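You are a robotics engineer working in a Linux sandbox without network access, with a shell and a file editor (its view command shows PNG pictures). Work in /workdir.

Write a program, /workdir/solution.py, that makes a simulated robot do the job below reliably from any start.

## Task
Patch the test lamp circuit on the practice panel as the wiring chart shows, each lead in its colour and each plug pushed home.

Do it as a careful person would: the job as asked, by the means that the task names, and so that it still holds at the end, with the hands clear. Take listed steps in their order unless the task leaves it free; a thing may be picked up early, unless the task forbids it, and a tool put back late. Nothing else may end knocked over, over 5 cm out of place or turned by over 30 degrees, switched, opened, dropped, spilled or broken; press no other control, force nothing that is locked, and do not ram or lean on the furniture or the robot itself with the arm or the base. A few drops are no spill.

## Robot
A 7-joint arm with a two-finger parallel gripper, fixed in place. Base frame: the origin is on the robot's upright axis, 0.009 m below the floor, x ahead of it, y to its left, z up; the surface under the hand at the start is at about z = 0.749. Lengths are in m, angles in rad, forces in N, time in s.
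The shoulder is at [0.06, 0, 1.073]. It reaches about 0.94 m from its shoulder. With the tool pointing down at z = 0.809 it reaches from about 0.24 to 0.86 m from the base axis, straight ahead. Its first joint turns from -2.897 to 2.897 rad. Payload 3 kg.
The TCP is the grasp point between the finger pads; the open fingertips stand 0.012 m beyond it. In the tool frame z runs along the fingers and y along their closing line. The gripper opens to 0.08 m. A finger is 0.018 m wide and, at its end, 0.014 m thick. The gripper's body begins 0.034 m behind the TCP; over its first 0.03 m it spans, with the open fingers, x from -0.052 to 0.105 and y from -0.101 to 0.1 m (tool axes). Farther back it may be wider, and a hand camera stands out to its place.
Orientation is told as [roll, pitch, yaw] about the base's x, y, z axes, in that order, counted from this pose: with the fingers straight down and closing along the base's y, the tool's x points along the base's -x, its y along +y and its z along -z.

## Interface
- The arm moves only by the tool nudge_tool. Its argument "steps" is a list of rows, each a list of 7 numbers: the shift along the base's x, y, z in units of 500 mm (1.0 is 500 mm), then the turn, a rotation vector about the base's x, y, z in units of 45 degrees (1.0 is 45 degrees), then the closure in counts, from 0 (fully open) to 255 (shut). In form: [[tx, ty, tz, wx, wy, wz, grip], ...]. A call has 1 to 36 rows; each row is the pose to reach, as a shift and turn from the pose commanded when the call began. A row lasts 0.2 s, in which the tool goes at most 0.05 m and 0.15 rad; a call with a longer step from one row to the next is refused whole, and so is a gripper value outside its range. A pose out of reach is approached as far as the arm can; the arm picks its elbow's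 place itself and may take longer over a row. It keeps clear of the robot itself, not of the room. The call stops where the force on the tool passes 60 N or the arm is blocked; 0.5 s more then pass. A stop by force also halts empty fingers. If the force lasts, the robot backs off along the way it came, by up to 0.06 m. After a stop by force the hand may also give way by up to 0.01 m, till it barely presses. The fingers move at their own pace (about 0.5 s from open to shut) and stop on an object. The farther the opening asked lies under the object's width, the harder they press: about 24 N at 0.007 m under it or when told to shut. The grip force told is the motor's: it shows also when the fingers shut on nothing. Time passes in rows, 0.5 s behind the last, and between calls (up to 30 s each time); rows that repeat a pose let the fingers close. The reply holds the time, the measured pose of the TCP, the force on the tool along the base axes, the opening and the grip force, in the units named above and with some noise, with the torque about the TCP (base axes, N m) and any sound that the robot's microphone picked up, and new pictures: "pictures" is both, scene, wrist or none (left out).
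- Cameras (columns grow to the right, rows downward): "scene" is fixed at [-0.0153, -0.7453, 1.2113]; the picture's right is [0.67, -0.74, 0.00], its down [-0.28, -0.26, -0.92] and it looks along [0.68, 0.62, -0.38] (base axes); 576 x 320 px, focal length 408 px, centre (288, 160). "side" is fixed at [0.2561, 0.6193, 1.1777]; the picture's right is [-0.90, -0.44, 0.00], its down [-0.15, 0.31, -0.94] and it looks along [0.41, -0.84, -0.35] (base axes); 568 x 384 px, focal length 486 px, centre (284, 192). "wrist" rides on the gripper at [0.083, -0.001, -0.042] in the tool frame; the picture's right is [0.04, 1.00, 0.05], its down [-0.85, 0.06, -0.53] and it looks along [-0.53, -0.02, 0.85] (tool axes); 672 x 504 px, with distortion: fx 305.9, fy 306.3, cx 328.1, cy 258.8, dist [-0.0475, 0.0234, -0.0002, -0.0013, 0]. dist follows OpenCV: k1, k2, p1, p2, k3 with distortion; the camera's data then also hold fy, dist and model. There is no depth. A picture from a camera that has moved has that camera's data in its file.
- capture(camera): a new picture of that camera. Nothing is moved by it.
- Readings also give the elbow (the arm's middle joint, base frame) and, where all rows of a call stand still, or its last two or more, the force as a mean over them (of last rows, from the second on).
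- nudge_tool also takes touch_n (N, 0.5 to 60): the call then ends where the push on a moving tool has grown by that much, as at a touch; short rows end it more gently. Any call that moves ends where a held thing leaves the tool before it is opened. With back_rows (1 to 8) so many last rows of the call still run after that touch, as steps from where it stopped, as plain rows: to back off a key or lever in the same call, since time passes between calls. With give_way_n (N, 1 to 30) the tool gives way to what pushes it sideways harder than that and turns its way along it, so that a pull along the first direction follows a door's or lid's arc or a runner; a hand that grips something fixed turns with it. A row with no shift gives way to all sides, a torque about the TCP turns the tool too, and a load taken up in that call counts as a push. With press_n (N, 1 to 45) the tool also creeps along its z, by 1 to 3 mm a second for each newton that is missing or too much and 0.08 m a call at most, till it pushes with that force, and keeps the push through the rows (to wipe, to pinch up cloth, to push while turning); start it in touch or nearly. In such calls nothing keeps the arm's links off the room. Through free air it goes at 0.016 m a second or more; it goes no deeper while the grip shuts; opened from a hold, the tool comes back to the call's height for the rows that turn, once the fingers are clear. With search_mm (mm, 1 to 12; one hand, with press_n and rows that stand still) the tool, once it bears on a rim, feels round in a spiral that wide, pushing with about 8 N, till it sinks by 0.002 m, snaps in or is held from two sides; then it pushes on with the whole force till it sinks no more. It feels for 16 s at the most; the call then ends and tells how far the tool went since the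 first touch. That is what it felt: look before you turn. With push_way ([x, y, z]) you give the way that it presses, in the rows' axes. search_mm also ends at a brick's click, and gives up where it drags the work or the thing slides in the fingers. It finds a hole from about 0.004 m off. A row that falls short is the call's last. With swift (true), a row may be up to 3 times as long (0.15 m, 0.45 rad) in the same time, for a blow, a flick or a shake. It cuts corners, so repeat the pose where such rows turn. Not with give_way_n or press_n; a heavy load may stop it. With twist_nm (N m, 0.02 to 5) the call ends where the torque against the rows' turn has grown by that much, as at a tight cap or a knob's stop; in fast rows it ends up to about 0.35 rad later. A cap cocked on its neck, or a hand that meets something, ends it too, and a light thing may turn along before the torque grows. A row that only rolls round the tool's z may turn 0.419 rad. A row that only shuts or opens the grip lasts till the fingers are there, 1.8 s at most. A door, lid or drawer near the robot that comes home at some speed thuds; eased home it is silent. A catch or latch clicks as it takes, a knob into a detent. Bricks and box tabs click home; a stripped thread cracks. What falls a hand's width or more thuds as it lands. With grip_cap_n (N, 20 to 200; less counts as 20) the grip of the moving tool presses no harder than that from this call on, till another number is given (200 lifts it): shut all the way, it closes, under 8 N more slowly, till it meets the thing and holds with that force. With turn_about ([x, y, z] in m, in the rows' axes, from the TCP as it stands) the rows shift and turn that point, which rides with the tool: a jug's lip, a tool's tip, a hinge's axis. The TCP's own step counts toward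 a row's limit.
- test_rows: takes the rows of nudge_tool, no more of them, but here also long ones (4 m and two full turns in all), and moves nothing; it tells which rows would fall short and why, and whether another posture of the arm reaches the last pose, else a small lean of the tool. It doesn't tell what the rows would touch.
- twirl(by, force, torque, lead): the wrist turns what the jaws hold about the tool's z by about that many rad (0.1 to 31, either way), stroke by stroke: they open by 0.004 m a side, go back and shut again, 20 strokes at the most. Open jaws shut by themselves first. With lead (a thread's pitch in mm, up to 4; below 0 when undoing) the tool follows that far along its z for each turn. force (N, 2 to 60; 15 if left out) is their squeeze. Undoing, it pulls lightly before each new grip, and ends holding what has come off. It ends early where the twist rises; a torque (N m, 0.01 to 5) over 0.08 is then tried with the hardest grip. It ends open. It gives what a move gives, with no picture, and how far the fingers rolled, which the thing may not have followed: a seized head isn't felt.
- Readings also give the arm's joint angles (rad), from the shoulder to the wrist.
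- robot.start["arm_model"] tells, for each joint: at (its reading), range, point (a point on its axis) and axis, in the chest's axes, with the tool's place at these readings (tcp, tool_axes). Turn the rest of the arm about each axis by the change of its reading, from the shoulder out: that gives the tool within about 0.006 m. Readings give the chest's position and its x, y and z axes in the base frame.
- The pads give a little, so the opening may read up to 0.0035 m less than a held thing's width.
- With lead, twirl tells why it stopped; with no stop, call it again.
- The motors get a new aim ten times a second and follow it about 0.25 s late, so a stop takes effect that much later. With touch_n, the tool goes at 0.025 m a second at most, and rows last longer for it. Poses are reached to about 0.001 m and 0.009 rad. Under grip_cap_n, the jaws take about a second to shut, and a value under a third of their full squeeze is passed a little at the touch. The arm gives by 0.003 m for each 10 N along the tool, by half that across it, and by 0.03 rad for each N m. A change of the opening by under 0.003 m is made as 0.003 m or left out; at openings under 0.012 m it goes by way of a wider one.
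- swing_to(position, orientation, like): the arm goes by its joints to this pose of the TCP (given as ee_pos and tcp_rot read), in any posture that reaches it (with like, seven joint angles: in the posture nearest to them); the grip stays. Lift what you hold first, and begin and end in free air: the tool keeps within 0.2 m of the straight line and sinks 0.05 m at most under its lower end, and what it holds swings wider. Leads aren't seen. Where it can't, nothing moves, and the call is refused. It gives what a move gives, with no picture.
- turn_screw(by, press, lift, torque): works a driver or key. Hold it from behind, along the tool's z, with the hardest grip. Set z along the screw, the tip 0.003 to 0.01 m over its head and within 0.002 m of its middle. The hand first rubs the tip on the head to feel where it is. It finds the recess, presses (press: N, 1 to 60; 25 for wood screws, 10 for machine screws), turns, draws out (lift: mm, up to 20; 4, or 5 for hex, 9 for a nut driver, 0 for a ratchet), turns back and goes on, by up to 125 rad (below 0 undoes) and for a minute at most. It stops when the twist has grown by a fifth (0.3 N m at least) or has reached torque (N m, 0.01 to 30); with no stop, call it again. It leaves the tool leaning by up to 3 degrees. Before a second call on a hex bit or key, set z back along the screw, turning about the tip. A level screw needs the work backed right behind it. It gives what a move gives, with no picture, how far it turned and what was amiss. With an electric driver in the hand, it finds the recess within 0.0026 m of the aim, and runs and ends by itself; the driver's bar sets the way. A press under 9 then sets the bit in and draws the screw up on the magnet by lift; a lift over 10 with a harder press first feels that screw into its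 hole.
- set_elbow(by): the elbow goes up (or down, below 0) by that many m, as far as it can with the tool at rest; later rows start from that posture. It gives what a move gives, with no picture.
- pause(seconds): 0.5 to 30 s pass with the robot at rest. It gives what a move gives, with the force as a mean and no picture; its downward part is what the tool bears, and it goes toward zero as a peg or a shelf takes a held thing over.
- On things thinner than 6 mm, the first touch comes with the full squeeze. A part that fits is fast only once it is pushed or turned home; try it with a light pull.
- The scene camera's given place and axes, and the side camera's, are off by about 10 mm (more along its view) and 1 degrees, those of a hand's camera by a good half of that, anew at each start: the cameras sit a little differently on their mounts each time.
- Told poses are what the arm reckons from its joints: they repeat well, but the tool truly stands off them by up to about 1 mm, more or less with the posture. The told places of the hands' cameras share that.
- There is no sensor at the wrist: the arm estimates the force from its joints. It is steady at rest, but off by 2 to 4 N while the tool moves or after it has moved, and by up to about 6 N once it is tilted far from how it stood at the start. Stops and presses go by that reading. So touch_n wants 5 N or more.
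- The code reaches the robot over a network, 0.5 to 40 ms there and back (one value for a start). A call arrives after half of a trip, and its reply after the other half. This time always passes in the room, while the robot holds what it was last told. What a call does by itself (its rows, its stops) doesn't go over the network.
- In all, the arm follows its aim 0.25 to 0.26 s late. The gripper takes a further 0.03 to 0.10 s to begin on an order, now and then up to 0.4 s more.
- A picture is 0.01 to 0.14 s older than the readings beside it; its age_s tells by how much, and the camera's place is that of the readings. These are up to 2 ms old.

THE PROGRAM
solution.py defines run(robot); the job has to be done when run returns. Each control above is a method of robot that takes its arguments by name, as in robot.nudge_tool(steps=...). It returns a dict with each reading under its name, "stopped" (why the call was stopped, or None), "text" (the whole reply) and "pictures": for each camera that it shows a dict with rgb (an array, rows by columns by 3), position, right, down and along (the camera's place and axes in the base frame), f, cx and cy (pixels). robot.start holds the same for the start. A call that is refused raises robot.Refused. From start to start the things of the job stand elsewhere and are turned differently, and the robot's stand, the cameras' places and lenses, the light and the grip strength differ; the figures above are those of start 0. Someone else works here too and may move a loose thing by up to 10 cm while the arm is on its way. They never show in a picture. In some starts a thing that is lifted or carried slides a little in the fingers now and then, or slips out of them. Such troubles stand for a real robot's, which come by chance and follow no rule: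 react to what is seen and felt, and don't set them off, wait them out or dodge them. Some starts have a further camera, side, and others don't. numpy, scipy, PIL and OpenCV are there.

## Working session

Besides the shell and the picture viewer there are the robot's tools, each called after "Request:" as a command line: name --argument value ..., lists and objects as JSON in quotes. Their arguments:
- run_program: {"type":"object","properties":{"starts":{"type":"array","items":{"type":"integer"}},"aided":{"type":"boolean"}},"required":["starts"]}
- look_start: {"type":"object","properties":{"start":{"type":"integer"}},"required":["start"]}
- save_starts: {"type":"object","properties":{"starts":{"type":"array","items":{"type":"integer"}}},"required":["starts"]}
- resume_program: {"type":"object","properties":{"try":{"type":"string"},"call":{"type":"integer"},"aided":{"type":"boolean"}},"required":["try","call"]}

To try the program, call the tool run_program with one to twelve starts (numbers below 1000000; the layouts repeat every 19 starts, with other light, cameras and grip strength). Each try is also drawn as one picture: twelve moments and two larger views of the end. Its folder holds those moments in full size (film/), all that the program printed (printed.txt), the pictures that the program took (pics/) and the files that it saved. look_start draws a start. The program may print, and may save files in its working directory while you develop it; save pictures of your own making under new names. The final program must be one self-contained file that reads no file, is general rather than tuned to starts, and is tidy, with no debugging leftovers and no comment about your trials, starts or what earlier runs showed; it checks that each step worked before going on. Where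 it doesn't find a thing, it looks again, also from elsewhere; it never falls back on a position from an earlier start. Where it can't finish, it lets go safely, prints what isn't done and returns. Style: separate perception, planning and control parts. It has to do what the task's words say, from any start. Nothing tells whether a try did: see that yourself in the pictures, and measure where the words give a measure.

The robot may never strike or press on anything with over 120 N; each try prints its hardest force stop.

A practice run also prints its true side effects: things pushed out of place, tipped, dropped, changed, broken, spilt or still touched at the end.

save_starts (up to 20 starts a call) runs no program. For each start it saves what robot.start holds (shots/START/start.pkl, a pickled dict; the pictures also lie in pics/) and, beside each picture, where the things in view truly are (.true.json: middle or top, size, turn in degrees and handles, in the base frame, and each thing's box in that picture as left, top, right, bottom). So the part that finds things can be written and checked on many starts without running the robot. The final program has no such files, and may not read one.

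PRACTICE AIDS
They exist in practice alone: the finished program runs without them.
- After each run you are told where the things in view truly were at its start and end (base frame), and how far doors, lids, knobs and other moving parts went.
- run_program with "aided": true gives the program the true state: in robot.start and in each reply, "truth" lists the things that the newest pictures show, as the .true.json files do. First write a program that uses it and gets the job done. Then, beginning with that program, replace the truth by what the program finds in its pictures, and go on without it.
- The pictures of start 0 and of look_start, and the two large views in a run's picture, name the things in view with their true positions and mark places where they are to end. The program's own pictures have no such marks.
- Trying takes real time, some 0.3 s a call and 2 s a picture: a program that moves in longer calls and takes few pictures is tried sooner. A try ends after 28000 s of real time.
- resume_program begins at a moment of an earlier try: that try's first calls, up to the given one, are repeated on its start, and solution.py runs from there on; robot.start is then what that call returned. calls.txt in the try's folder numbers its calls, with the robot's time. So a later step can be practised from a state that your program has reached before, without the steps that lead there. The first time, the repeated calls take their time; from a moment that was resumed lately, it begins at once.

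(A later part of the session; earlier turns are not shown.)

Request:
run_program --starts '[21,27,112,113,114,115,116,117,118,119,120,121]'

```text
start 21: the program ran to its end; ended at 507 s after 281 calls; force stops 0; side effects: none; picture: runs/013_start21/film.png
truly, at the start (base frame, m): red patch lead middle [0.666, 0.244, 0.766]; red patch plug middle [0.575, 0.217, 0.782], turned -88.0 degrees; red patch plug middle [0.575, 0.256, 0.782], turned -88.0 degrees; red patch lead middle [0.669, -0.294, 0.766]; red patch plug middle [0.578, -0.267, 0.782], turned -91.0 degrees; red patch plug middle [0.578, -0.306, 0.782], turned -92.0 degrees; yellow patch lead middle [0.666, 0.152, 0.766]; yellow patch plug middle [0.575, 0.139, 0.782], turned -92.0 degrees; yellow patch plug middle [0.576, 0.178, 0.782], turned -92.0 degrees; yellow patch lead middle [0.67, -0.442, 0.766]; yellow patch plug middle [0.579, -0.423, 0.782], turned -90.0 degrees; yellow patch plug middle [0.579, -0.462, 0.782], turned -90.0 degrees; blue patch lead middle [0.669, -0.356, 0.766]; blue patch plug middle [0.578, -0.345, 0.782], turned -88.0 degrees; blue patch plug middle [0.579, -0.384, 0.782], turned -88.0 degrees; black patch lead middle [0.666, 0.322, 0.766]
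truly, at the end (base frame, m): red patch lead middle [0.77, 0.009, 0.829]; red patch plug middle [0.71, -0.04, 0.804], turned -131.0 degrees; red patch plug middle [0.71, 0.02, 0.804], turned -82.0 degrees; red patch lead middle [0.74, -0.167, 0.806]; red patch plug middle [0.711, -0.087, 0.804], turned -99.0 degrees; red patch plug middle [0.711, -0.147, 0.804], turned -61.0 degrees; yellow patch lead middle [0.7, -0.124, 0.807]; yellow patch plug middle [0.615, -0.148, 0.804], turned -116.0 degrees; yellow patch plug middle [0.615, -0.087, 0.804], turned -95.0 degrees; yellow patch lead middle [0.716, -0.221, 0.795]; yellow patch plug middle [0.711, -0.194, 0.804], turned -47.0 degrees; yellow patch plug middle [0.615, -0.195, 0.804], turned -88.0 degrees; blue patch lead middle [0.699, -0.006, 0.804]; blue patch plug middle [0.614, 0.02, 0.804], turned -62.0 degrees; blue patch plug middle [0.615, -0.041, 0.804], turned -62.0 degrees; black patch lead middle [0.711, 0.098, 0.793]
[281] All leads are patched and home.

start 27: the program ran to its end; ended at 444 s after 247 calls; force stops 0; side effects: none; picture: runs/013_start27/film.png
truly, at the start (base frame, m): red patch lead middle [0.655, 0.197, 0.759]; red patch plug middle [0.563, 0.179, 0.774], turned -93.0 degrees; red patch plug middle [0.566, 0.217, 0.774], turned -93.0 degrees; red patch lead middle [0.608, -0.318, 0.759]; red patch plug middle [0.519, -0.291, 0.774], turned -95.0 degrees; red patch plug middle [0.516, -0.329, 0.774], turned -95.0 degrees; yellow patch lead middle [0.648, 0.121, 0.759]; yellow patch plug middle [0.556, 0.103, 0.774], turned -93.0 degrees; yellow patch plug middle [0.559, 0.141, 0.774], turned -93.0 degrees; yellow patch lead middle [0.594, -0.462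, 0.759]; yellow patch plug middle [0.505, -0.443, 0.774], turned -93.0 degrees; yellow patch plug middle [0.502, -0.481, 0.774], turned -93.0 degrees; blue patch lead middle [0.601, -0.386, 0.759]; blue patch plug middle [0.512, -0.367, 0.774], turned -93.0 degrees; blue patch plug middle [0.509, -0.405, 0.774], turned -94.0 degrees; black patch lead middle [0.662, 0.272, 0.759]
truly, at the end (base frame, m): red patch lead middle [0.748, -0.048, 0.808]; red patch plug middle [0.669, -0.083, 0.796], turned -134.0 degrees; red patch plug middle [0.674, -0.025, 0.796], turned -93.0 degrees; red patch lead middle [0.751, -0.173, 0.792]; red patch plug middle [0.665, -0.129, 0.796], turned -95.0 degrees; red patch plug middle [0.659, -0.188, 0.796], turned -63.0 degrees; yellow patch lead middle [0.653, -0.162, 0.8]; yellow patch plug middle [0.567, -0.179, 0.796], turned -121.0 degrees; yellow patch plug middle [0.572, -0.12, 0.796], turned -91.0 degrees; yellow patch lead middle [0.659, -0.261, 0.785]; yellow patch plug middle [0.655, -0.233, 0.796], turned -47.0 degrees; yellow patch plug middle [0.562, -0.225, 0.796], turned -91.0 degrees; blue patch lead middle [0.662, -0.05, 0.797]; blue patch plug middle [0.582, -0.016, 0.796], turned -60.0 degrees; blue patch plug middle [0.576, -0.075, 0.796], turned -64.0 degrees; black patch lead middle [0.689, 0.045, 0.788]
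[247] All leads are patched and home.

start 112: the program ran to its end; ended at 449 s after 250 calls; force stops 0; side effects: none; picture: runs/013_start112/film.png
truly, at the start (base frame, m): red patch lead middle [0.685, 0.069, 0.757]; red patch plug middle [0.595, 0.081, 0.772], turned -104.0 degrees; red patch plug middle [0.603, 0.117, 0.772], turned -105.0 degrees; red patch lead middle [0.586, -0.398, 0.758]; red patch plug middle [0.499, -0.37, 0.772], turned -99.0 degrees; red patch plug middle [0.491, -0.407, 0.772], turned -100.0 degrees; yellow patch lead middle [0.67, 0.0, 0.758]; yellow patch plug middle [0.58, 0.008, 0.772], turned -104.0 degrees; yellow patch plug middle [0.588, 0.044, 0.772], turned -104.0 degrees; yellow patch lead middle [0.554, -0.545, 0.758]; yellow patch plug middle [0.468, -0.516, 0.772], turned -99.0 degrees; yellow patch plug middle [0.46, -0.552, 0.772], turned -100.0 degrees; blue patch lead middle [0.57, -0.473, 0.758]; blue patch plug middle [0.483, -0.443, 0.772], turned -100.0 degrees; blue patch plug middle [0.476, -0.479, 0.772], turned -100.0 degrees; black patch lead middle [0.705, 0.159, 0.758]
truly, at the end (base frame, m): red patch lead middle [0.746, -0.162, 0.815]; red patch plug middle [0.668, -0.186, 0.794], turned -141.0 degrees; red patch plug middle [0.68, -0.13, 0.794], turned -112.0 degrees; red patch lead middle [0.742, -0.275, 0.793]; red patch plug middle [0.659, -0.23, 0.794], turned -98.0 degrees; red patch plug middle [0.647, -0.286, 0.794], turned -73.0 degrees; yellow patch lead middle [0.647, -0.262, 0.799]; yellow patch plug middle [0.558, -0.267, 0.794], turned -128.0 degrees; yellow patch plug middle [0.57, -0.211, 0.794], turned -106.0 degrees; yellow patch lead middle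 [0.641, -0.358, 0.786]; yellow patch plug middle [0.637, -0.33, 0.794], turned -52.0 degrees; yellow patch plug middle [0.549, -0.311, 0.794], turned -98.0 degrees; blue patch lead middle [0.668, -0.142, 0.799]; blue patch plug middle [0.591, -0.111, 0.794], turned -49.0 degrees; blue patch plug middle [0.579, -0.167, 0.794], turned -74.0 degrees; black patch lead middle [0.704, -0.058, 0.786]
[250] All leads are patched and home.

start 113: the program ran to its end; ended at 442 s after 245 calls; force stops 0; side effects: none; picture: runs/013_start113/film.png
truly, at the start (base frame, m): red patch lead middle [0.702, 0.102, 0.769]; red patch plug middle [0.611, 0.11, 0.785], turned -105.0 degrees; red patch plug middle [0.619, 0.148, 0.785], turned -104.0 degrees; red patch lead middle [0.593, -0.396, 0.769]; red patch plug middle [0.507, -0.358, 0.785], turned -102.0 degrees; red patch plug middle [0.499, -0.395, 0.785], turned -103.0 degrees; yellow patch lead middle [0.685, 0.027, 0.769]; yellow patch plug middle [0.594, 0.035, 0.785], turned -104.0 degrees; yellow patch plug middle [0.603, 0.073, 0.785], turned -104.0 degrees; yellow patch lead middle [0.56, -0.54, 0.769]; yellow patch plug middle [0.474, -0.509, 0.785], turned -100.0 degrees; yellow patch plug middle [0.466, -0.546, 0.785], turned -101.0 degrees; blue patch lead middle [0.577, -0.465, 0.769]; blue patch plug middle [0.491, -0.433, 0.785], turned -100.0 degrees; blue patch plug middle [0.483, -0.471, 0.785], turned -101.0 degrees; black patch lead middle [0.721, 0.185, 0.769]
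truly, at the end (base frame, m): red patch lead middle [0.764, -0.132, 0.801]; red patch plug middle [0.685, -0.168, 0.807], turned -132.0 degrees; red patch plug middle [0.698, -0.109, 0.807], turned -105.0 degrees; red patch lead middle [0.749, -0.277, 0.797]; red patch plug middle [0.675, -0.213, 0.807], turned -97.0 degrees; red patch plug middle [0.662, -0.271, 0.807], turned -78.0 degrees; yellow patch lead middle [0.659, -0.245, 0.808]; yellow patch plug middle [0.57, -0.251, 0.807], turned -121.0 degrees; yellow patch plug middle [0.583, -0.192, 0.807], turned -104.0 degrees; yellow patch lead middle [0.644, -0.353, 0.795]; yellow patch plug middle [0.652, -0.317, 0.807], turned -72.0 degrees; yellow patch plug middle [0.56, -0.296, 0.807], turned -101.0 degrees; blue patch lead middle [0.684, -0.131, 0.807]; blue patch plug middle [0.606, -0.089, 0.807], turned -81.0 degrees; blue patch plug middle [0.593, -0.147, 0.807], turned -90.0 degrees; black patch lead middle [0.715, -0.029, 0.794]
[245] All leads are patched and home.

start 114: the program ran to its end; ended at 461 s after 256 calls; force stops 0; side effects: none; picture: runs/013_start114/film.png
truly, at the start (base frame, m): red patch lead middle [0.685, 0.122, 0.776]; red patch plug middle [0.594, 0.124, 0.791], turned -100.0 degrees; red patch plug middle [0.6, 0.163, 0.791], turned -101.0 degrees; red patch lead middle [0.606, -0.397, 0.776]; red patch plug middle [0.52, -0.357, 0.791], turned -100.0 degrees; red patch plug middle [0.514, -0.396, 0.791], turned -101.0 degrees; yellow patch lead middle [0.674, 0.045, 0.776]; yellow patch plug middle [0.582, 0.046, 0.791], turned -101.0 degrees; yellow patch plug middle [0.588, 0.085, 0.791], turned -101.0 degrees; yellow patch lead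 middle [0.585, -0.539, 0.776]; yellow patch plug middle [0.496, -0.513, 0.791], turned -97.0 degrees; yellow patch plug middle [0.491, -0.551, 0.791], turned -97.0 degrees; blue patch lead middle [0.595, -0.468, 0.776]; blue patch plug middle [0.508, -0.435, 0.791], turned -99.0 degrees; blue patch plug middle [0.502, -0.474, 0.791], turned -99.0 degrees; black patch lead middle [0.7, 0.214, 0.776]
truly, at the end (base frame, m): red patch lead middle [0.771, -0.126, 0.81]; red patch plug middle [0.687, -0.153, 0.814], turned -136.0 degrees; red patch plug middle [0.697, -0.093, 0.814], turned -104.0 degrees; red patch lead middle [0.76, -0.259, 0.807]; red patch plug middle [0.68, -0.199, 0.814], turned -101.0 degrees; red patch plug middle [0.671, -0.259, 0.814], turned -71.0 degrees; yellow patch lead middle [0.664, -0.234, 0.815]; yellow patch plug middle [0.576, -0.245, 0.814], turned -124.0 degrees; yellow patch plug middle [0.585, -0.185, 0.814], turned -101.0 degrees; yellow patch lead middle [0.662, -0.336, 0.803]; yellow patch plug middle [0.664, -0.306, 0.814], turned -61.0 degrees; yellow patch plug middle [0.569, -0.291, 0.814], turned -97.0 degrees; blue patch lead middle [0.682, -0.115, 0.813]; blue patch plug middle [0.602, -0.078, 0.814], turned -72.0 degrees; blue patch plug middle [0.592, -0.138, 0.814], turned -80.0 degrees; black patch lead middle [0.709, -0.017, 0.802]
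[256] All leads are patched and home.

start 115: the program ran to its end; ended at 451 s after 250 calls; force stops 0; side effects: none; picture: runs/013_start115/film.png
truly, at the start (base frame, m): red patch lead middle [0.601, 0.383, 0.757]; red patch plug middle [0.52, 0.336, 0.772], turned -75.0 degrees; red patch plug middle [0.51, 0.373, 0.772], turned -74.0 degrees; red patch lead middle [0.726, -0.122, 0.757]; red patch plug middle [0.632, -0.119, 0.772], turned -77.0 degrees; red patch plug middle [0.641, -0.156, 0.772], turned -78.0 degrees; yellow patch lead middle [0.618, 0.312, 0.757]; yellow patch plug middle [0.538, 0.263, 0.772], turned -74.0 degrees; yellow patch plug middle [0.529, 0.299, 0.772], turned -74.0 degrees; yellow patch lead middle [0.759, -0.255, 0.757]; yellow patch plug middle [0.668, -0.266, 0.772], turned -74.0 degrees; yellow patch plug middle [0.677, -0.302, 0.772], turned -75.0 degrees; blue patch lead middle [0.744, -0.196, 0.757]; blue patch plug middle [0.65, -0.192, 0.772], turned -78.0 degrees; blue patch plug middle [0.659, -0.229, 0.772], turned -78.0 degrees; black patch lead middle [0.587, 0.442, 0.757]
truly, at the end (base frame, m): red patch lead middle [0.772, 0.183, 0.798]; red patch plug middle [0.704, 0.125, 0.793], turned -112.0 degrees; red patch plug middle [0.691, 0.182, 0.793], turned -75.0 degrees; red patch lead middle [0.811, 0.066, 0.789]; red patch plug middle [0.715, 0.081, 0.793], turned -78.0 degrees; red patch plug middle [0.729, 0.024, 0.793], turned -49.0 degrees; yellow patch lead middle [0.716, 0.047, 0.795]; yellow patch plug middle [0.639, 0.002, 0.793], turned -102.0 degrees; yellow patch plug middle [0.625, 0.059, 0.793], turned -73.0 degrees; yellow patch lead middle [0.753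, -0.044, 0.784]; yellow patch plug middle [0.739, -0.02, 0.793], turned -37.0 degrees; yellow patch plug middle [0.649, -0.042, 0.793], turned -74.0 degrees; blue patch lead middle [0.688, 0.158, 0.794]; blue patch plug middle [0.6, 0.16, 0.793], turned -48.0 degrees; blue patch plug middle [0.614, 0.103, 0.793], turned -51.0 degrees; black patch lead middle [0.682, 0.253, 0.785]
[250] All leads are patched and home.

start 116: the program ran to its end; ended at 450 s after 250 calls; force stops 0; side effects: none; picture: runs/013_start116/film.png
truly, at the start (base frame, m): red patch lead middle [0.666, 0.244, 0.766]; red patch plug middle [0.575, 0.217, 0.782], turned -88.0 degrees; red patch plug middle [0.575, 0.256, 0.782], turned -88.0 degrees; red patch lead middle [0.669, -0.294, 0.766]; red patch plug middle [0.578, -0.267, 0.782], turned -91.0 degrees; red patch plug middle [0.578, -0.306, 0.782], turned -92.0 degrees; yellow patch lead middle [0.666, 0.152, 0.766]; yellow patch plug middle [0.575, 0.139, 0.782], turned -92.0 degrees; yellow patch plug middle [0.575, 0.178, 0.782], turned -91.0 degrees; yellow patch lead middle [0.67, -0.442, 0.766]; yellow patch plug middle [0.579, -0.423, 0.782], turned -90.0 degrees; yellow patch plug middle [0.579, -0.462, 0.782], turned -90.0 degrees; blue patch lead middle [0.669, -0.356, 0.766]; blue patch plug middle [0.578, -0.345, 0.782], turned -88.0 degrees; blue patch plug middle [0.579, -0.384, 0.782], turned -88.0 degrees; black patch lead middle [0.666, 0.322, 0.766]
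truly, at the end (base frame, m): red patch lead middle [0.789, -0.001, 0.807]; red patch plug middle [0.71, -0.04, 0.804], turned -128.0 degrees; red patch plug middle [0.71, 0.021, 0.804], turned -90.0 degrees; red patch lead middle [0.8, -0.128, 0.8]; red patch plug middle [0.71, -0.087, 0.804], turned -91.0 degrees; red patch plug middle [0.711, -0.147, 0.804], turned -61.0 degrees; yellow patch lead middle [0.701, -0.123, 0.806]; yellow patch plug middle [0.615, -0.148, 0.804], turned -114.0 degrees; yellow patch plug middle [0.615, -0.087, 0.804], turned -92.0 degrees; yellow patch lead middle [0.716, -0.22, 0.794]; yellow patch plug middle [0.711, -0.194, 0.804], turned -46.0 degrees; yellow patch plug middle [0.616, -0.195, 0.804], turned -88.0 degrees; blue patch lead middle [0.699, -0.004, 0.804]; blue patch plug middle [0.614, 0.02, 0.804], turned -62.0 degrees; blue patch plug middle [0.615, -0.04, 0.804], turned -64.0 degrees; black patch lead middle [0.709, 0.1, 0.793]
[250] All leads are patched and home.

start 117: the program ran to its end; ended at 473 s after 260 calls; force stops 0; side effects: none; picture: runs/013_start117/film.png
truly, at the start (base frame, m): red patch lead middle [0.455, 0.547, 0.763]; red patch plug middle [0.383, 0.49, 0.778], turned -61.0 degrees; red patch plug middle [0.364, 0.522, 0.778], turned -60.0 degrees; red patch lead middle [0.722, 0.11, 0.763]; red patch plug middle [0.631, 0.085, 0.778], turned -60.0 degrees; red patch plug middle [0.65, 0.053, 0.778], turned -61.0 degrees; yellow patch lead middle [0.487, 0.494, 0.763]; yellow patch plug middle [0.423, 0.425, 0.778], turned -57.0 degrees; yellow patch plug middle [0.403, 0.457, 0.778], turned -57.0 degrees; yellow patch lead middle [0.794, -0.008,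 0.763]; yellow patch plug middle [0.71, -0.045, 0.778], turned -56.0 degrees; yellow patch plug middle [0.73, -0.078, 0.778], turned -57.0 degrees; blue patch lead middle [0.761, 0.045, 0.763]; blue patch plug middle [0.67, 0.02, 0.778], turned -60.0 degrees; blue patch plug middle [0.69, -0.013, 0.778], turned -61.0 degrees; black patch lead middle [0.415, 0.612, 0.763]
truly, at the end (base frame, m): red patch lead middle [0.666, 0.413, 0.819]; red patch plug middle [0.626, 0.343, 0.8], turned -102.0 degrees; red patch plug middle [0.596, 0.393, 0.8], turned -67.0 degrees; red patch lead middle [0.747, 0.318, 0.796]; red patch plug middle [0.65, 0.303, 0.8], turned -61.0 degrees; red patch plug middle [0.681, 0.253, 0.8], turned -29.0 degrees; yellow patch lead middle [0.661, 0.271, 0.802]; yellow patch plug middle [0.601, 0.204, 0.8], turned -83.0 degrees; yellow patch plug middle [0.571, 0.255, 0.8], turned -55.0 degrees; yellow patch lead middle [0.724, 0.194, 0.79]; yellow patch plug middle [0.705, 0.214, 0.8], turned -13.0 degrees; yellow patch plug middle [0.625, 0.165, 0.8], turned -55.0 degrees; blue patch lead middle [0.599, 0.368, 0.801]; blue patch plug middle [0.516, 0.344, 0.8], turned -27.0 degrees; blue patch plug middle [0.547, 0.294, 0.8], turned -29.0 degrees; black patch lead middle [0.566, 0.457, 0.791]
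[260] All leads are patched and home.

start 118: the program ran to its end; ended at 462 s after 256 calls; force stops 0; side effects: none; picture: runs/013_start118/film.png
truly, at the start (base frame, m): red patch lead middle [0.688, 0.18, 0.763]; red patch plug middle [0.596, 0.179, 0.779], turned -100.0 degrees; red patch plug middle [0.601, 0.218, 0.779], turned -100.0 degrees; red patch lead middle [0.618, -0.336, 0.763]; red patch plug middle [0.53, -0.305, 0.779], turned -98.0 degrees; red patch plug middle [0.524, -0.343, 0.779], turned -98.0 degrees; yellow patch lead middle [0.677, 0.101, 0.763]; yellow patch plug middle [0.585, 0.101, 0.779], turned -100.0 degrees; yellow patch plug middle [0.591, 0.14, 0.779], turned -99.0 degrees; yellow patch lead middle [0.596, -0.492, 0.763]; yellow patch plug middle [0.508, -0.461, 0.779], turned -98.0 degrees; yellow patch plug middle [0.503, -0.5, 0.779], turned -98.0 degrees; blue patch lead middle [0.607, -0.414, 0.763]; blue patch plug middle [0.519, -0.383, 0.779], turned -98.0 degrees; blue patch plug middle [0.514, -0.422, 0.779], turned -98.0 degrees; black patch lead middle [0.7, 0.271, 0.763]
truly, at the end (base frame, m): red patch lead middle [0.772, -0.072, 0.82]; red patch plug middle [0.694, -0.096, 0.802], turned -142.0 degrees; red patch plug middle [0.703, -0.036, 0.801], turned -108.0 degrees; red patch lead middle [0.774, -0.187, 0.802]; red patch plug middle [0.688, -0.143, 0.802], turned -96.0 degrees; red patch plug middle [0.68, -0.204, 0.802], turned -67.0 degrees; yellow patch lead middle [0.672, -0.179, 0.806]; yellow patch plug middle [0.584, -0.191, 0.801], turned -124.0 degrees; yellow patch plug middle [0.592, -0.13, 0.801], turned -104.0 degrees; yellow patch lead middle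 [0.675, -0.278, 0.794]; yellow patch plug middle [0.673, -0.251, 0.802], turned -42.0 degrees; yellow patch plug middle [0.578, -0.237, 0.801], turned -96.0 degrees; blue patch lead middle [0.681, -0.043, 0.81]; blue patch plug middle [0.607, -0.023, 0.801], turned -27.0 degrees; blue patch plug middle [0.599, -0.083, 0.802], turned -68.0 degrees; black patch lead middle [0.717, 0.036, 0.795]
[256] All leads are patched and home.

start 119: the program ran to its end; ended at 458 s after 250 calls; force stops 0; side effects: none; picture: runs/013_start119/film.png
truly, at the start (base frame, m): red patch lead middle [0.562, 0.414, 0.772]; red patch plug middle [0.481, 0.367, 0.787], turned -74.0 degrees; red patch plug middle [0.471, 0.403, 0.787], turned -74.0 degrees; red patch lead middle [0.686, -0.083, 0.772]; red patch plug middle [0.592, -0.08, 0.787], turned -78.0 degrees; red patch plug middle [0.6, -0.116, 0.787], turned -78.0 degrees; yellow patch lead middle [0.579, 0.343, 0.772]; yellow patch plug middle [0.499, 0.295, 0.787], turned -75.0 degrees; yellow patch plug middle [0.489, 0.331, 0.787], turned -73.0 degrees; yellow patch lead middle [0.718, -0.213, 0.772]; yellow patch plug middle [0.627, -0.224, 0.787], turned -73.0 degrees; yellow patch plug middle [0.637, -0.26, 0.787], turned -74.0 degrees; blue patch lead middle [0.7, -0.141, 0.772]; blue patch plug middle [0.609, -0.152, 0.787], turned -74.0 degrees; blue patch plug middle [0.619, -0.188, 0.787], turned -74.0 degrees; black patch lead middle [0.548, 0.472, 0.772]
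truly, at the end (base frame, m): red patch lead middle [0.73, 0.217, 0.816]; red patch plug middle [0.663, 0.16, 0.808], turned -114.0 degrees; red patch plug middle [0.649, 0.216, 0.808], turned -74.0 degrees; red patch lead middle [0.77, 0.103, 0.803]; red patch plug middle [0.674, 0.117, 0.808], turned -78.0 degrees; red patch plug middle [0.688, 0.061, 0.808], turned -50.0 degrees; yellow patch lead middle [0.676, 0.085, 0.81]; yellow patch plug middle [0.599, 0.039, 0.808], turned -101.0 degrees; yellow patch plug middle [0.586, 0.095, 0.808], turned -72.0 degrees; yellow patch lead middle [0.714, -0.005, 0.799]; yellow patch plug middle [0.698, 0.017, 0.808], turned -30.0 degrees; yellow patch plug middle [0.61, -0.005, 0.808], turned -72.0 degrees; blue patch lead middle [0.648, 0.193, 0.81]; blue patch plug middle [0.561, 0.194, 0.808], turned -43.0 degrees; blue patch plug middle [0.575, 0.138, 0.808], turned -47.0 degrees; black patch lead middle [0.64, 0.287, 0.801]
[250] All leads are patched and home.

start 120: the program ran to its end; ended at 446 s after 245 calls; force stops 1, the hardest at 60 N; side effects: none; picture: runs/013_start120/film.png
truly, at the start (base frame, m): red patch lead middle [0.646, 0.188, 0.773]; red patch plug middle [0.555, 0.182, 0.788], turned -95.0 degrees; red patch plug middle [0.558, 0.22, 0.788], turned -95.0 degrees; red patch lead middle [0.617, -0.316, 0.773]; red patch plug middle [0.528, -0.285, 0.788], turned -95.0 degrees; red patch plug middle [0.525, -0.323, 0.788], turned -96.0 degrees; yellow patch lead middle [0.642, 0.113, 0.773]; yellow patch plug middle [0.551, 0.107, 0.788], turned -95.0 degrees; yellow patch plug middle [0.553, 0.144, 0.788], turned -95.0 degrees; yellow patch lead middle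 [0.609, -0.453, 0.773]; yellow patch plug middle [0.518, -0.436, 0.788], turned -91.0 degrees; yellow patch plug middle [0.516, -0.473, 0.788], turned -92.0 degrees; blue patch lead middle [0.613, -0.377, 0.773]; blue patch plug middle [0.523, -0.36, 0.788], turned -91.0 degrees; blue patch plug middle [0.521, -0.398, 0.788], turned -92.0 degrees; black patch lead middle [0.652, 0.271, 0.773]
truly, at the end (base frame, m): red patch lead middle [0.75, -0.048, 0.821]; red patch plug middle [0.669, -0.074, 0.809], turned -135.0 degrees; red patch plug middle [0.673, -0.016, 0.809], turned -102.0 degrees; red patch lead middle [0.756, -0.156, 0.81]; red patch plug middle [0.667, -0.119, 0.809], turned -94.0 degrees; red patch plug middle [0.663, -0.178, 0.809], turned -65.0 degrees; yellow patch lead middle [0.658, -0.155, 0.815]; yellow patch plug middle [0.571, -0.172, 0.809], turned -120.0 degrees; yellow patch plug middle [0.574, -0.114, 0.809], turned -97.0 degrees; yellow patch lead middle [0.668, -0.25, 0.802]; yellow patch plug middle [0.66, -0.223, 0.81], turned -37.0 degrees; yellow patch plug middle [0.568, -0.218, 0.809], turned -89.0 degrees; blue patch lead middle [0.664, -0.038, 0.811]; blue patch plug middle [0.581, -0.01, 0.809], turned -62.0 degrees; blue patch plug middle [0.577, -0.069, 0.81], turned -66.0 degrees; black patch lead middle [0.684, 0.059, 0.802]
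[245] All leads are patched and home.

start 121: the program ran to its end; ended at 494 s after 273 calls; force stops 0; side effects: none; picture: runs/013_start121/film.png
truly, at the start (base frame, m): red patch lead middle [0.604, 0.214, 0.763]; red patch plug middle [0.515, 0.19, 0.779], turned -85.0 degrees; red patch plug middle [0.511, 0.229, 0.779], turned -84.0 degrees; red patch lead middle [0.666, -0.298, 0.763]; red patch plug middle [0.573, -0.296, 0.779], turned -81.0 degrees; red patch plug middle [0.578, -0.335, 0.779], turned -82.0 degrees; yellow patch lead middle [0.613, 0.135, 0.763]; yellow patch plug middle [0.524, 0.112, 0.779], turned -85.0 degrees; yellow patch plug middle [0.52, 0.151, 0.779], turned -85.0 degrees; yellow patch lead middle [0.684, -0.453, 0.763]; yellow patch plug middle [0.592, -0.452, 0.779], turned -82.0 degrees; yellow patch plug middle [0.597, -0.492, 0.779], turned -81.0 degrees; blue patch lead middle [0.676, -0.39, 0.763]; blue patch plug middle [0.583, -0.374, 0.779], turned -85.0 degrees; blue patch plug middle [0.587, -0.413, 0.779], turned -85.0 degrees; black patch lead middle [0.595, 0.292, 0.763]
truly, at the end (base frame, m): red patch lead middle [0.753, -0.005, 0.81]; red patch plug middle [0.68, -0.053, 0.802], turned -124.0 degrees; red patch plug middle [0.673, 0.008, 0.802], turned -88.0 degrees; red patch lead middle [0.779, -0.129, 0.797]; red patch plug middle [0.686, -0.1, 0.802], turned -80.0 degrees; red patch plug middle [0.693, -0.16, 0.802], turned -55.0 degrees; yellow patch lead middle [0.679, -0.135, 0.803]; yellow patch plug middle [0.597, -0.172, 0.802], turned -109.0 degrees; yellow patch plug middle [0.59, -0.111, 0.802], turned -87.0 degrees; yellow patch lead middle [0.705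, -0.234, 0.792]; yellow patch plug middle [0.699, -0.207, 0.802], turned -44.0 degrees; yellow patch plug middle [0.603, -0.219, 0.802], turned -79.0 degrees; blue patch lead middle [0.664, -0.018, 0.802]; blue patch plug middle [0.577, -0.003, 0.802], turned -52.0 degrees; blue patch plug middle [0.584, -0.064, 0.802], turned -59.0 degrees; black patch lead middle [0.664, 0.085, 0.79]
[273] All leads are patched and home.
```

```bash
cd /workdir; ls; ls runs | tail -30; cat marg.py; wc -l parts/*
```

```text
a1.py
a2.py
a3.py
a4.py
a5.py
a6.py
base.py
bench.py
build.sh
cam0.py
drops.py
exp1.py
exp2.py
harness.py
inj1.py
inj2.py
marg.py
note.py
parts
pics
runs
shots
show.py
slid.py
solution.py
src.py
start0
summ.py
t1.py
t10.py
t11.py
t12.py
t13.py
t14.py
t15.py
t16.py
t17.py
t18.py
t19.py
t2.py
t20.py
t21.py
t22.py
t23.py
t3.py
t4.py
t5.py
t6.py
t7.py
t8.py
t9.py
tr.py
util.py
v
010_start108
010_start109
010_start112
011_start20
011_start21
011_start22
011_start23
011_start24
012_start25
012_start26
012_start27
012_start28
012_start29
012_start30
012_start31
012_start32
012_start33
012_start34
013_start112
013_start113
013_start114
013_start115
013_start116
013_start117
013_start118
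013_start119
013_start120
013_start121
013_start21
013_start27
from util import *
from src import *
import sys,collections
np.set_printoptions(precision=1,suppress=True,linewidth=220)
D=collections.defaultdict(list); ims=[]
for d in sys.argv[1:]:
    L,N,m,F,w,V=ctx('runs/'+d); B=turn(F.yaw).inv(); k=-1; ev=[]; G=[]
    for n in N:
        if n[1]=='PLUG': k+=1; cur=n[3]
        if n[1]=='locate' and n[2]:
            b=Barrel(*n[2]); D['lift',k].append((F.local(b.foot)[2]+.023)*1e3); D['lean',k].append(np.degrees(np.arccos(b.axis[2])))
        if n[1]=='held': D['held',k].append(np.linalg.norm(Barrel(*n[3]).tip-Barrel(*n[2]).tip)*1e3); D['miss%',k].append(100-100*n[4])
        if n[1]=='carried': D['Fcarry',k].append(np.linalg.norm(n[2]))
        if n[1]=='at grip': D['griperr',k].append(np.linalg.norm(n[2]))
        if n[1]=='hole' and n[2] is not None: D['hole',k].append(np.linalg.norm(n[2]))
        if n[1] in('hole','locate','chart') and n[2] is None: ev.append(f'NO{n[1]}@{n[0]}')
        if n[1]=='enter': D['enter',k].append(n[2][2]-16*F.scale)
        if n[1]=='felt': ev.append(f'felt{cur}:{n[2][2]:.0f}')
        if n[1]=='slid': ev.append(f'SLID{cur}@{n[0]}:'+(f'{np.degrees(Barrel(*n[3]).pitch):.0f}deg{(Barrel(*n[3]).along(.5)-Barrel(*n[2]).along(.5))*1e3}' if n[3] else 'None'))
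        if n[1]=='top': ev.append(f'T@{n[0]}:{n[2]:.1f}'+'S'*n[3])
        if n[1]=='follow': ev.append('follow'+(f'{abs(Frame(*n[2]).world(SOCKETS)-F.world(SOCKETS)).max()*1e3:.1f}' if n[2] else 'None')); G=[]
        if n[1]=='gap': G.append(np.nan if n[3] is None else n[3])
        if n[1]=='push': D['push',k].append(n[3][2])
    print(d,'snaps',sum('heard: snap' in l[2]['text'] for l in L),*ev,np.array(G))
    ims.append(cv2.resize(V(max(i for i in range(len(L)) if L[i][2]['pictures'])).rgb[60:],None,fx=.7,fy=.7,interpolation=cv2.INTER_AREA))
for key in sorted({k[0] for k in D}): print(key.ljust(8),np.array([max(D[key,k]) for k in range(13) if D[key,k]]))
save('v/a.png',grid(ims,4))
   66 parts/p0_head.py
  229 parts/p1_panel.py
  183 parts/p2_plug.py
   95 parts/p3_plan.py
  104 parts/p4_arm.py
  348 parts/p5_job.py
 1025 total
```

```bash
cd /workdir; cat parts/p0_head.py parts/p4_arm.py parts/p3_plan.py
```

```text
"""Patch the test lamp circuit on the practice panel as the wiring chart shows.

Perception finds the panel, the chart's links and the plugs in the hand camera's pictures.
Planning gives each link a lead and finds ways that keep the cords slack and off free sockets.
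Control carries the plugs over one at a time, pushes them home and checks each step.
"""
import copy
import itertools
from dataclasses import dataclass

import cv2
import numpy as np
from scipy.optimize import least_squares, linear_sum_assignment
from scipy.spatial import cKDTree
from scipy.spatial.transform import Rotation

# Shapes of the kit in metres, at nominal size; its true size and place are measured.
# Panel frame: origin amid the sockets on the top face, x toward the chart, y left, z up.
SOCKETS = np.array([[x, y, 0.0] for x in (-0.049, 0.049)
                    for y in (0.134, 0.086, 0.024, -0.024, -0.086, -0.134)])
SOCKET_NAMES = ("LAMP 1", "LAMP 2", "AMMETER 1", "AMMETER 2", "REGULATOR 1", "REGULATOR 2",
                "SUPPLY N", "SUPPLY L", "FUSE 1", "FUSE 2", "SWITCH 1", "SWITCH 2")
RACK_HOLES = np.array([[[-0.088, side * (0.208 + 0.04 * k), -0.023] for k in range(6)]
                       for side in (1, -1)])
PANEL_FACE = np.array([[-0.072, -0.163], [0.125, 0.163]])
RING_RADIUS = 0.008
HOLE_RADIUS = 0.0024
PLUG_RADIUS = 0.0064
PLUG_LENGTH = 0.032
FOOT_FILLET = 0.0025
TOP_FILLET = 0.0012
PIN_LENGTH = 0.016
PIN_POINT = 0.0028
CORD_LENGTH = 0.335
CHART_LEAN = 0.5
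CHART_SEARCH_CENTRE = np.array([0.22, 0.0, 0.05])
PANEL_SEARCH_CENTRE = np.array([0.6, 0.0, 0.8])

# How the hand works, in metres and newtons.
SHOULDER = np.array([0.06, 0.0])
FINGER_REACH = 0.012
GRIP_BELOW_TOP = 0.0045
APPROACH_OPENING = 0.023
CARRY_HEIGHT = 0.092
SLACK_SPAN = 0.8 * CORD_LENGTH
TAUT_SPAN = 0.88 * CORD_LENGTH
HOME_TOLERANCE = 0.002
FIRM_PUSH = 15.0
SNAG_PULL = 8.0
ARM_GIVE = 0.0005
ARM_DRIFT = 0.28

UP = np.array([0.0, 0.0, 1.0])


class Trouble(Exception):
    """A step did not work out."""


def unit(vector):
    return np.asarray(vector) / np.maximum(np.linalg.norm(vector, axis=-1, keepdims=True), 1e-12)


def turn(yaw, pitch=0.0):
    return Rotation.from_euler("xyz", [0.0, pitch, yaw])


# --------------------------------------------------------------------------------------------
# Control
# --------------------------------------------------------------------------------------------

class Arm:
    """Moves the tool through poses of the base frame and keeps the newest readings."""

    def __init__(self, robot):
        self.robot, self.reading = robot, robot.start
        self.aim, self.aim_attitude = self.position, self.attitude
        self.closure, self.snaps = 0.0, 0

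    @property
    def position(self):
        return np.array(self.reading["ee_pos"])

    @property
    def attitude(self):
        return Rotation.from_euler("xyz", self.reading["tcp_rot"])

    @property
    def force(self):
        return np.array(self.reading.get("mean force", self.reading["contact_force"]))

    @property
    def opening(self):
        return self.reading["gripper_width"]

    @property
    def picture(self):
        return self.reading["pictures"]["wrist"]

    def send(self, poses, **options):
        """One call with a row for each pose; True if it ran to its end."""
        rows = [[*(position - self.aim) / 0.5,
                 *(attitude * self.aim_attitude.inv()).as_rotvec() / (np.pi / 4), self.closure]
                for position, attitude in poses]
        self.reading = self.robot.nudge_tool(steps=np.array(rows).tolist(), **options)
        self.snaps += any("heard" in line and "snap" in line
                          for line in self.reading["text"].splitlines())
        if self.reading["stopped"] or "press_n" in options:
            self.aim, self.aim_attitude = self.position, self.attitude
        else:
            self.aim, self.aim_attitude = poses[-1]
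        return not self.reading["stopped"]

    def move(self, way, attitude=None, pace=0.045, rest=1, look=False, **options):
        """Go through the points of the way, turning evenly; pace is the travel in one row."""
        points = np.vstack([self.aim, way])
        start = self.aim_attitude
        swing = np.zeros(3) if attitude is None else (attitude * start.inv()).as_rotvec()
        travel = np.r_[0, np.cumsum(np.linalg.norm(np.diff(points, axis=0), axis=1) + 1e-6)]
        count = int(np.ceil(max(travel[-1] / pace, np.linalg.norm(swing) / 0.14)))
        strides = np.r_[0.5, np.ones(count - 1), 0.5]
        poses = [(np.array([np.interp(share * travel[-1], travel, c) for c in points.T]),
                  Rotation.from_rotvec(share * swing) * start)
                 for share in np.r_[np.cumsum(strides) / strides.sum(), np.ones(rest + look)]]
        while len(poses) > 36:
            if not self.send(poses[:30], **options):
                return False
            poses = poses[30:]
        return self.send(poses, pictures="wrist" if look else "none", **options)

    def travel(self, way, attitude=None, **options):
        """A move through free air, which nothing should stop."""
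        if not self.move(way, attitude, **options):
            raise Trouble(f"the arm was stopped: {self.reading['stopped']}")

    def settle(self, position, attitude):
        """In free air: go to a pose, then take out what the joints tell is still missing."""
        for _ in range(3):
            self.travel([position], attitude, pace=0.02, rest=2)
            self.aim, self.aim_attitude = self.position, self.attitude
            if np.linalg.norm((self.position - position)[:2]) < 0.0004:
                break

    def push_down(self, seat, forces):
        """Push straight down, ever harder, till the tool bears firmly at the seat; then ease off."""
        way, snaps = unit(np.r_[SHOULDER - seat[:2], 0.0]) * ARM_DRIFT - UP, self.snaps
        for force in forces:
            depth = max(force - max(self.force[2], 0.0), 0.0) * ARM_GIVE
            relief = self.force * [1, 1, 0] * ARM_GIVE * 0.4 * (force != forces[0])
            ran = self.move([self.aim + way * depth + relief], pace=0.003, rest=2)
            gap = self.position[2] - seat[2]
            DEBUG('push', force, self.force, (self.position - seat) * 1e3, self.snaps > snaps, ran)
            arrived = self.snaps > snaps or gap < HOME_TOLERANCE / 2
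            if not ran or (arrived and self.force[2] > FIRM_PUSH) or gap < -PIN_LENGTH / 2:
                break
        self.move([self.position], pace=0.01)

    def lower_to(self, height):
        self.move([np.r_[self.aim[:2], height]], pace=0.004, rest=2)

    def set_opening(self, width):
        self.closure = float(np.round(255 * (1 - width / 0.08)))

    def grip(self, width):
        self.set_opening(width)
        self.send([(self.aim, self.aim_attitude)])

    def feel_for_hole(self, reach):
        self.send([(self.aim, self.aim_attitude)] * 5, press_n=10, push_way=[0, 0, -1],
                  search_mm=1000 * reach)


# --------------------------------------------------------------------------------------------
# Planning (places are in the panel's frame)
# --------------------------------------------------------------------------------------------

# Arches that lift the cord over standing plugs: share of the way, shift to the chart, height.
ARCH_OVER_MATE = ((0.3, 0.03, 0.17), (1.1, 0.02, 0.19))
ARCH_FROM_RACK = ((0.3, -0.03, 0.19), (0.7, -0.04, 0.17))


@dataclass(eq=False)
class Plug:
    """One end of a lead, with the hole that its pin was last in."""
    colour: str
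    place: np.ndarray
    home: bool = False


def assign_leads(links, leads):
    """Give each link a near lead of its colour; gives (lead, sockets) in working order.

    The cords leave the plugs toward the chart, so links that touch the far row come first.
    """
    goals = [SOCKETS[sockets] for _, *sockets in links]
    distance = np.array([[np.linalg.norm((first.place + second.place) / 2 - goal.mean(0))
                          for first, second in leads] for goal in goals])
    unlike = np.array([[lead[0].colour != colour for lead in leads] for colour, *_ in links])
    pairs = [pair for pair in zip(*linear_sum_assignment(distance ** 2 + 99 * unlike))
             if not unlike[pair]]
    pairs.sort(key=lambda pair: (-goals[pair[0]][:, 0].max(), distance[pair]))
    return [(leads[lead], goals[link]) for link, lead in pairs]


def passes(start, other, goal):
    """Whether a plug carried along the panel from start to goal goes by the other place."""
    return (start[1] - other[1]) * (goal[1] - other[1]) < -0.001


def order_ends(lead, sockets):
    """The two (plug, socket) moves that keep the cord slack and cross it least, or None."""
    options = []
    for (mover, anchor), (first, second) in itertools.product((lead, lead[::-1]),
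                                                              (sockets, sockets[::-1])):
        crossings = sum([passes(mover.place, anchor.place, first), passes(anchor.place, first, second)])
        span = np.linalg.norm((first - anchor.place)[:2])
        if span < SLACK_SPAN:
            options.append(((crossings, span), [(mover, first), (anchor, second)]))
    return min(options, key=lambda option: option[0])[1] if options else None


def plan_moves(lead, sockets, free_holes):
    """The (plug, hole) moves for a lead; a short one first has an end put in a nearer rack hole."""
    def distance(place):
        return np.linalg.norm(place - sockets.mean(0))

    moves = order_ends(lead, sockets)
    if moves:
        return moves
    near, far = sorted(lead, key=lambda plug: distance(plug.place))
    for hole in sorted(free_holes, key=distance):
        moves = order_ends((Plug(near.colour, hole), far), sockets)
        if moves and np.linalg.norm(hole - far.place) < SLACK_SPAN:
            return [(near, hole)] + [(far if plug is far else near, goal) for plug, goal in moves]
    raise Trouble("the lead is too short to reach from the rack")


def on_panel(place):
    return bool(np.all((PANEL_FACE[0] < place[:2]) & (place[:2] < PANEL_FACE[1])))


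def over(place, height=CARRY_HEIGHT):
    return np.array([place[0], place[1], height])


def plan_carry(start, goal, mate, plugs):
    """The way from above the start to above the goal for a plug whose cord leads to its mate."""
    if mate.home:
        arch = ARCH_OVER_MATE if passes(start, mate.place, goal) else ()
    else:
        arch = ARCH_FROM_RACK if any(p.home and passes(start, p.place, goal) for p in plugs) else ()
    way = np.array([over(start), *(over(start + share * (goal - start) + [shift, 0, 0], height)
                                   for share, shift, height in arch), over(goal)])
    if np.linalg.norm(way - mate.place - UP * PLUG_LENGTH, axis=1).max() > TAUT_SPAN:
        raise Trouble("the cord would be pulled taut")
    return way


def open_links(links, leads):
    """The links that have no lead of their colour home in both sockets."""
    def sockets_of(lead):
        return {np.linalg.norm(SOCKETS - plug.place, axis=1).argmin() for plug in lead if plug.home}

    return [(colour, *sockets) for colour, *sockets in links
            if not any(lead[0].colour == colour and sockets_of(lead) == set(sockets) for lead in leads)]
```

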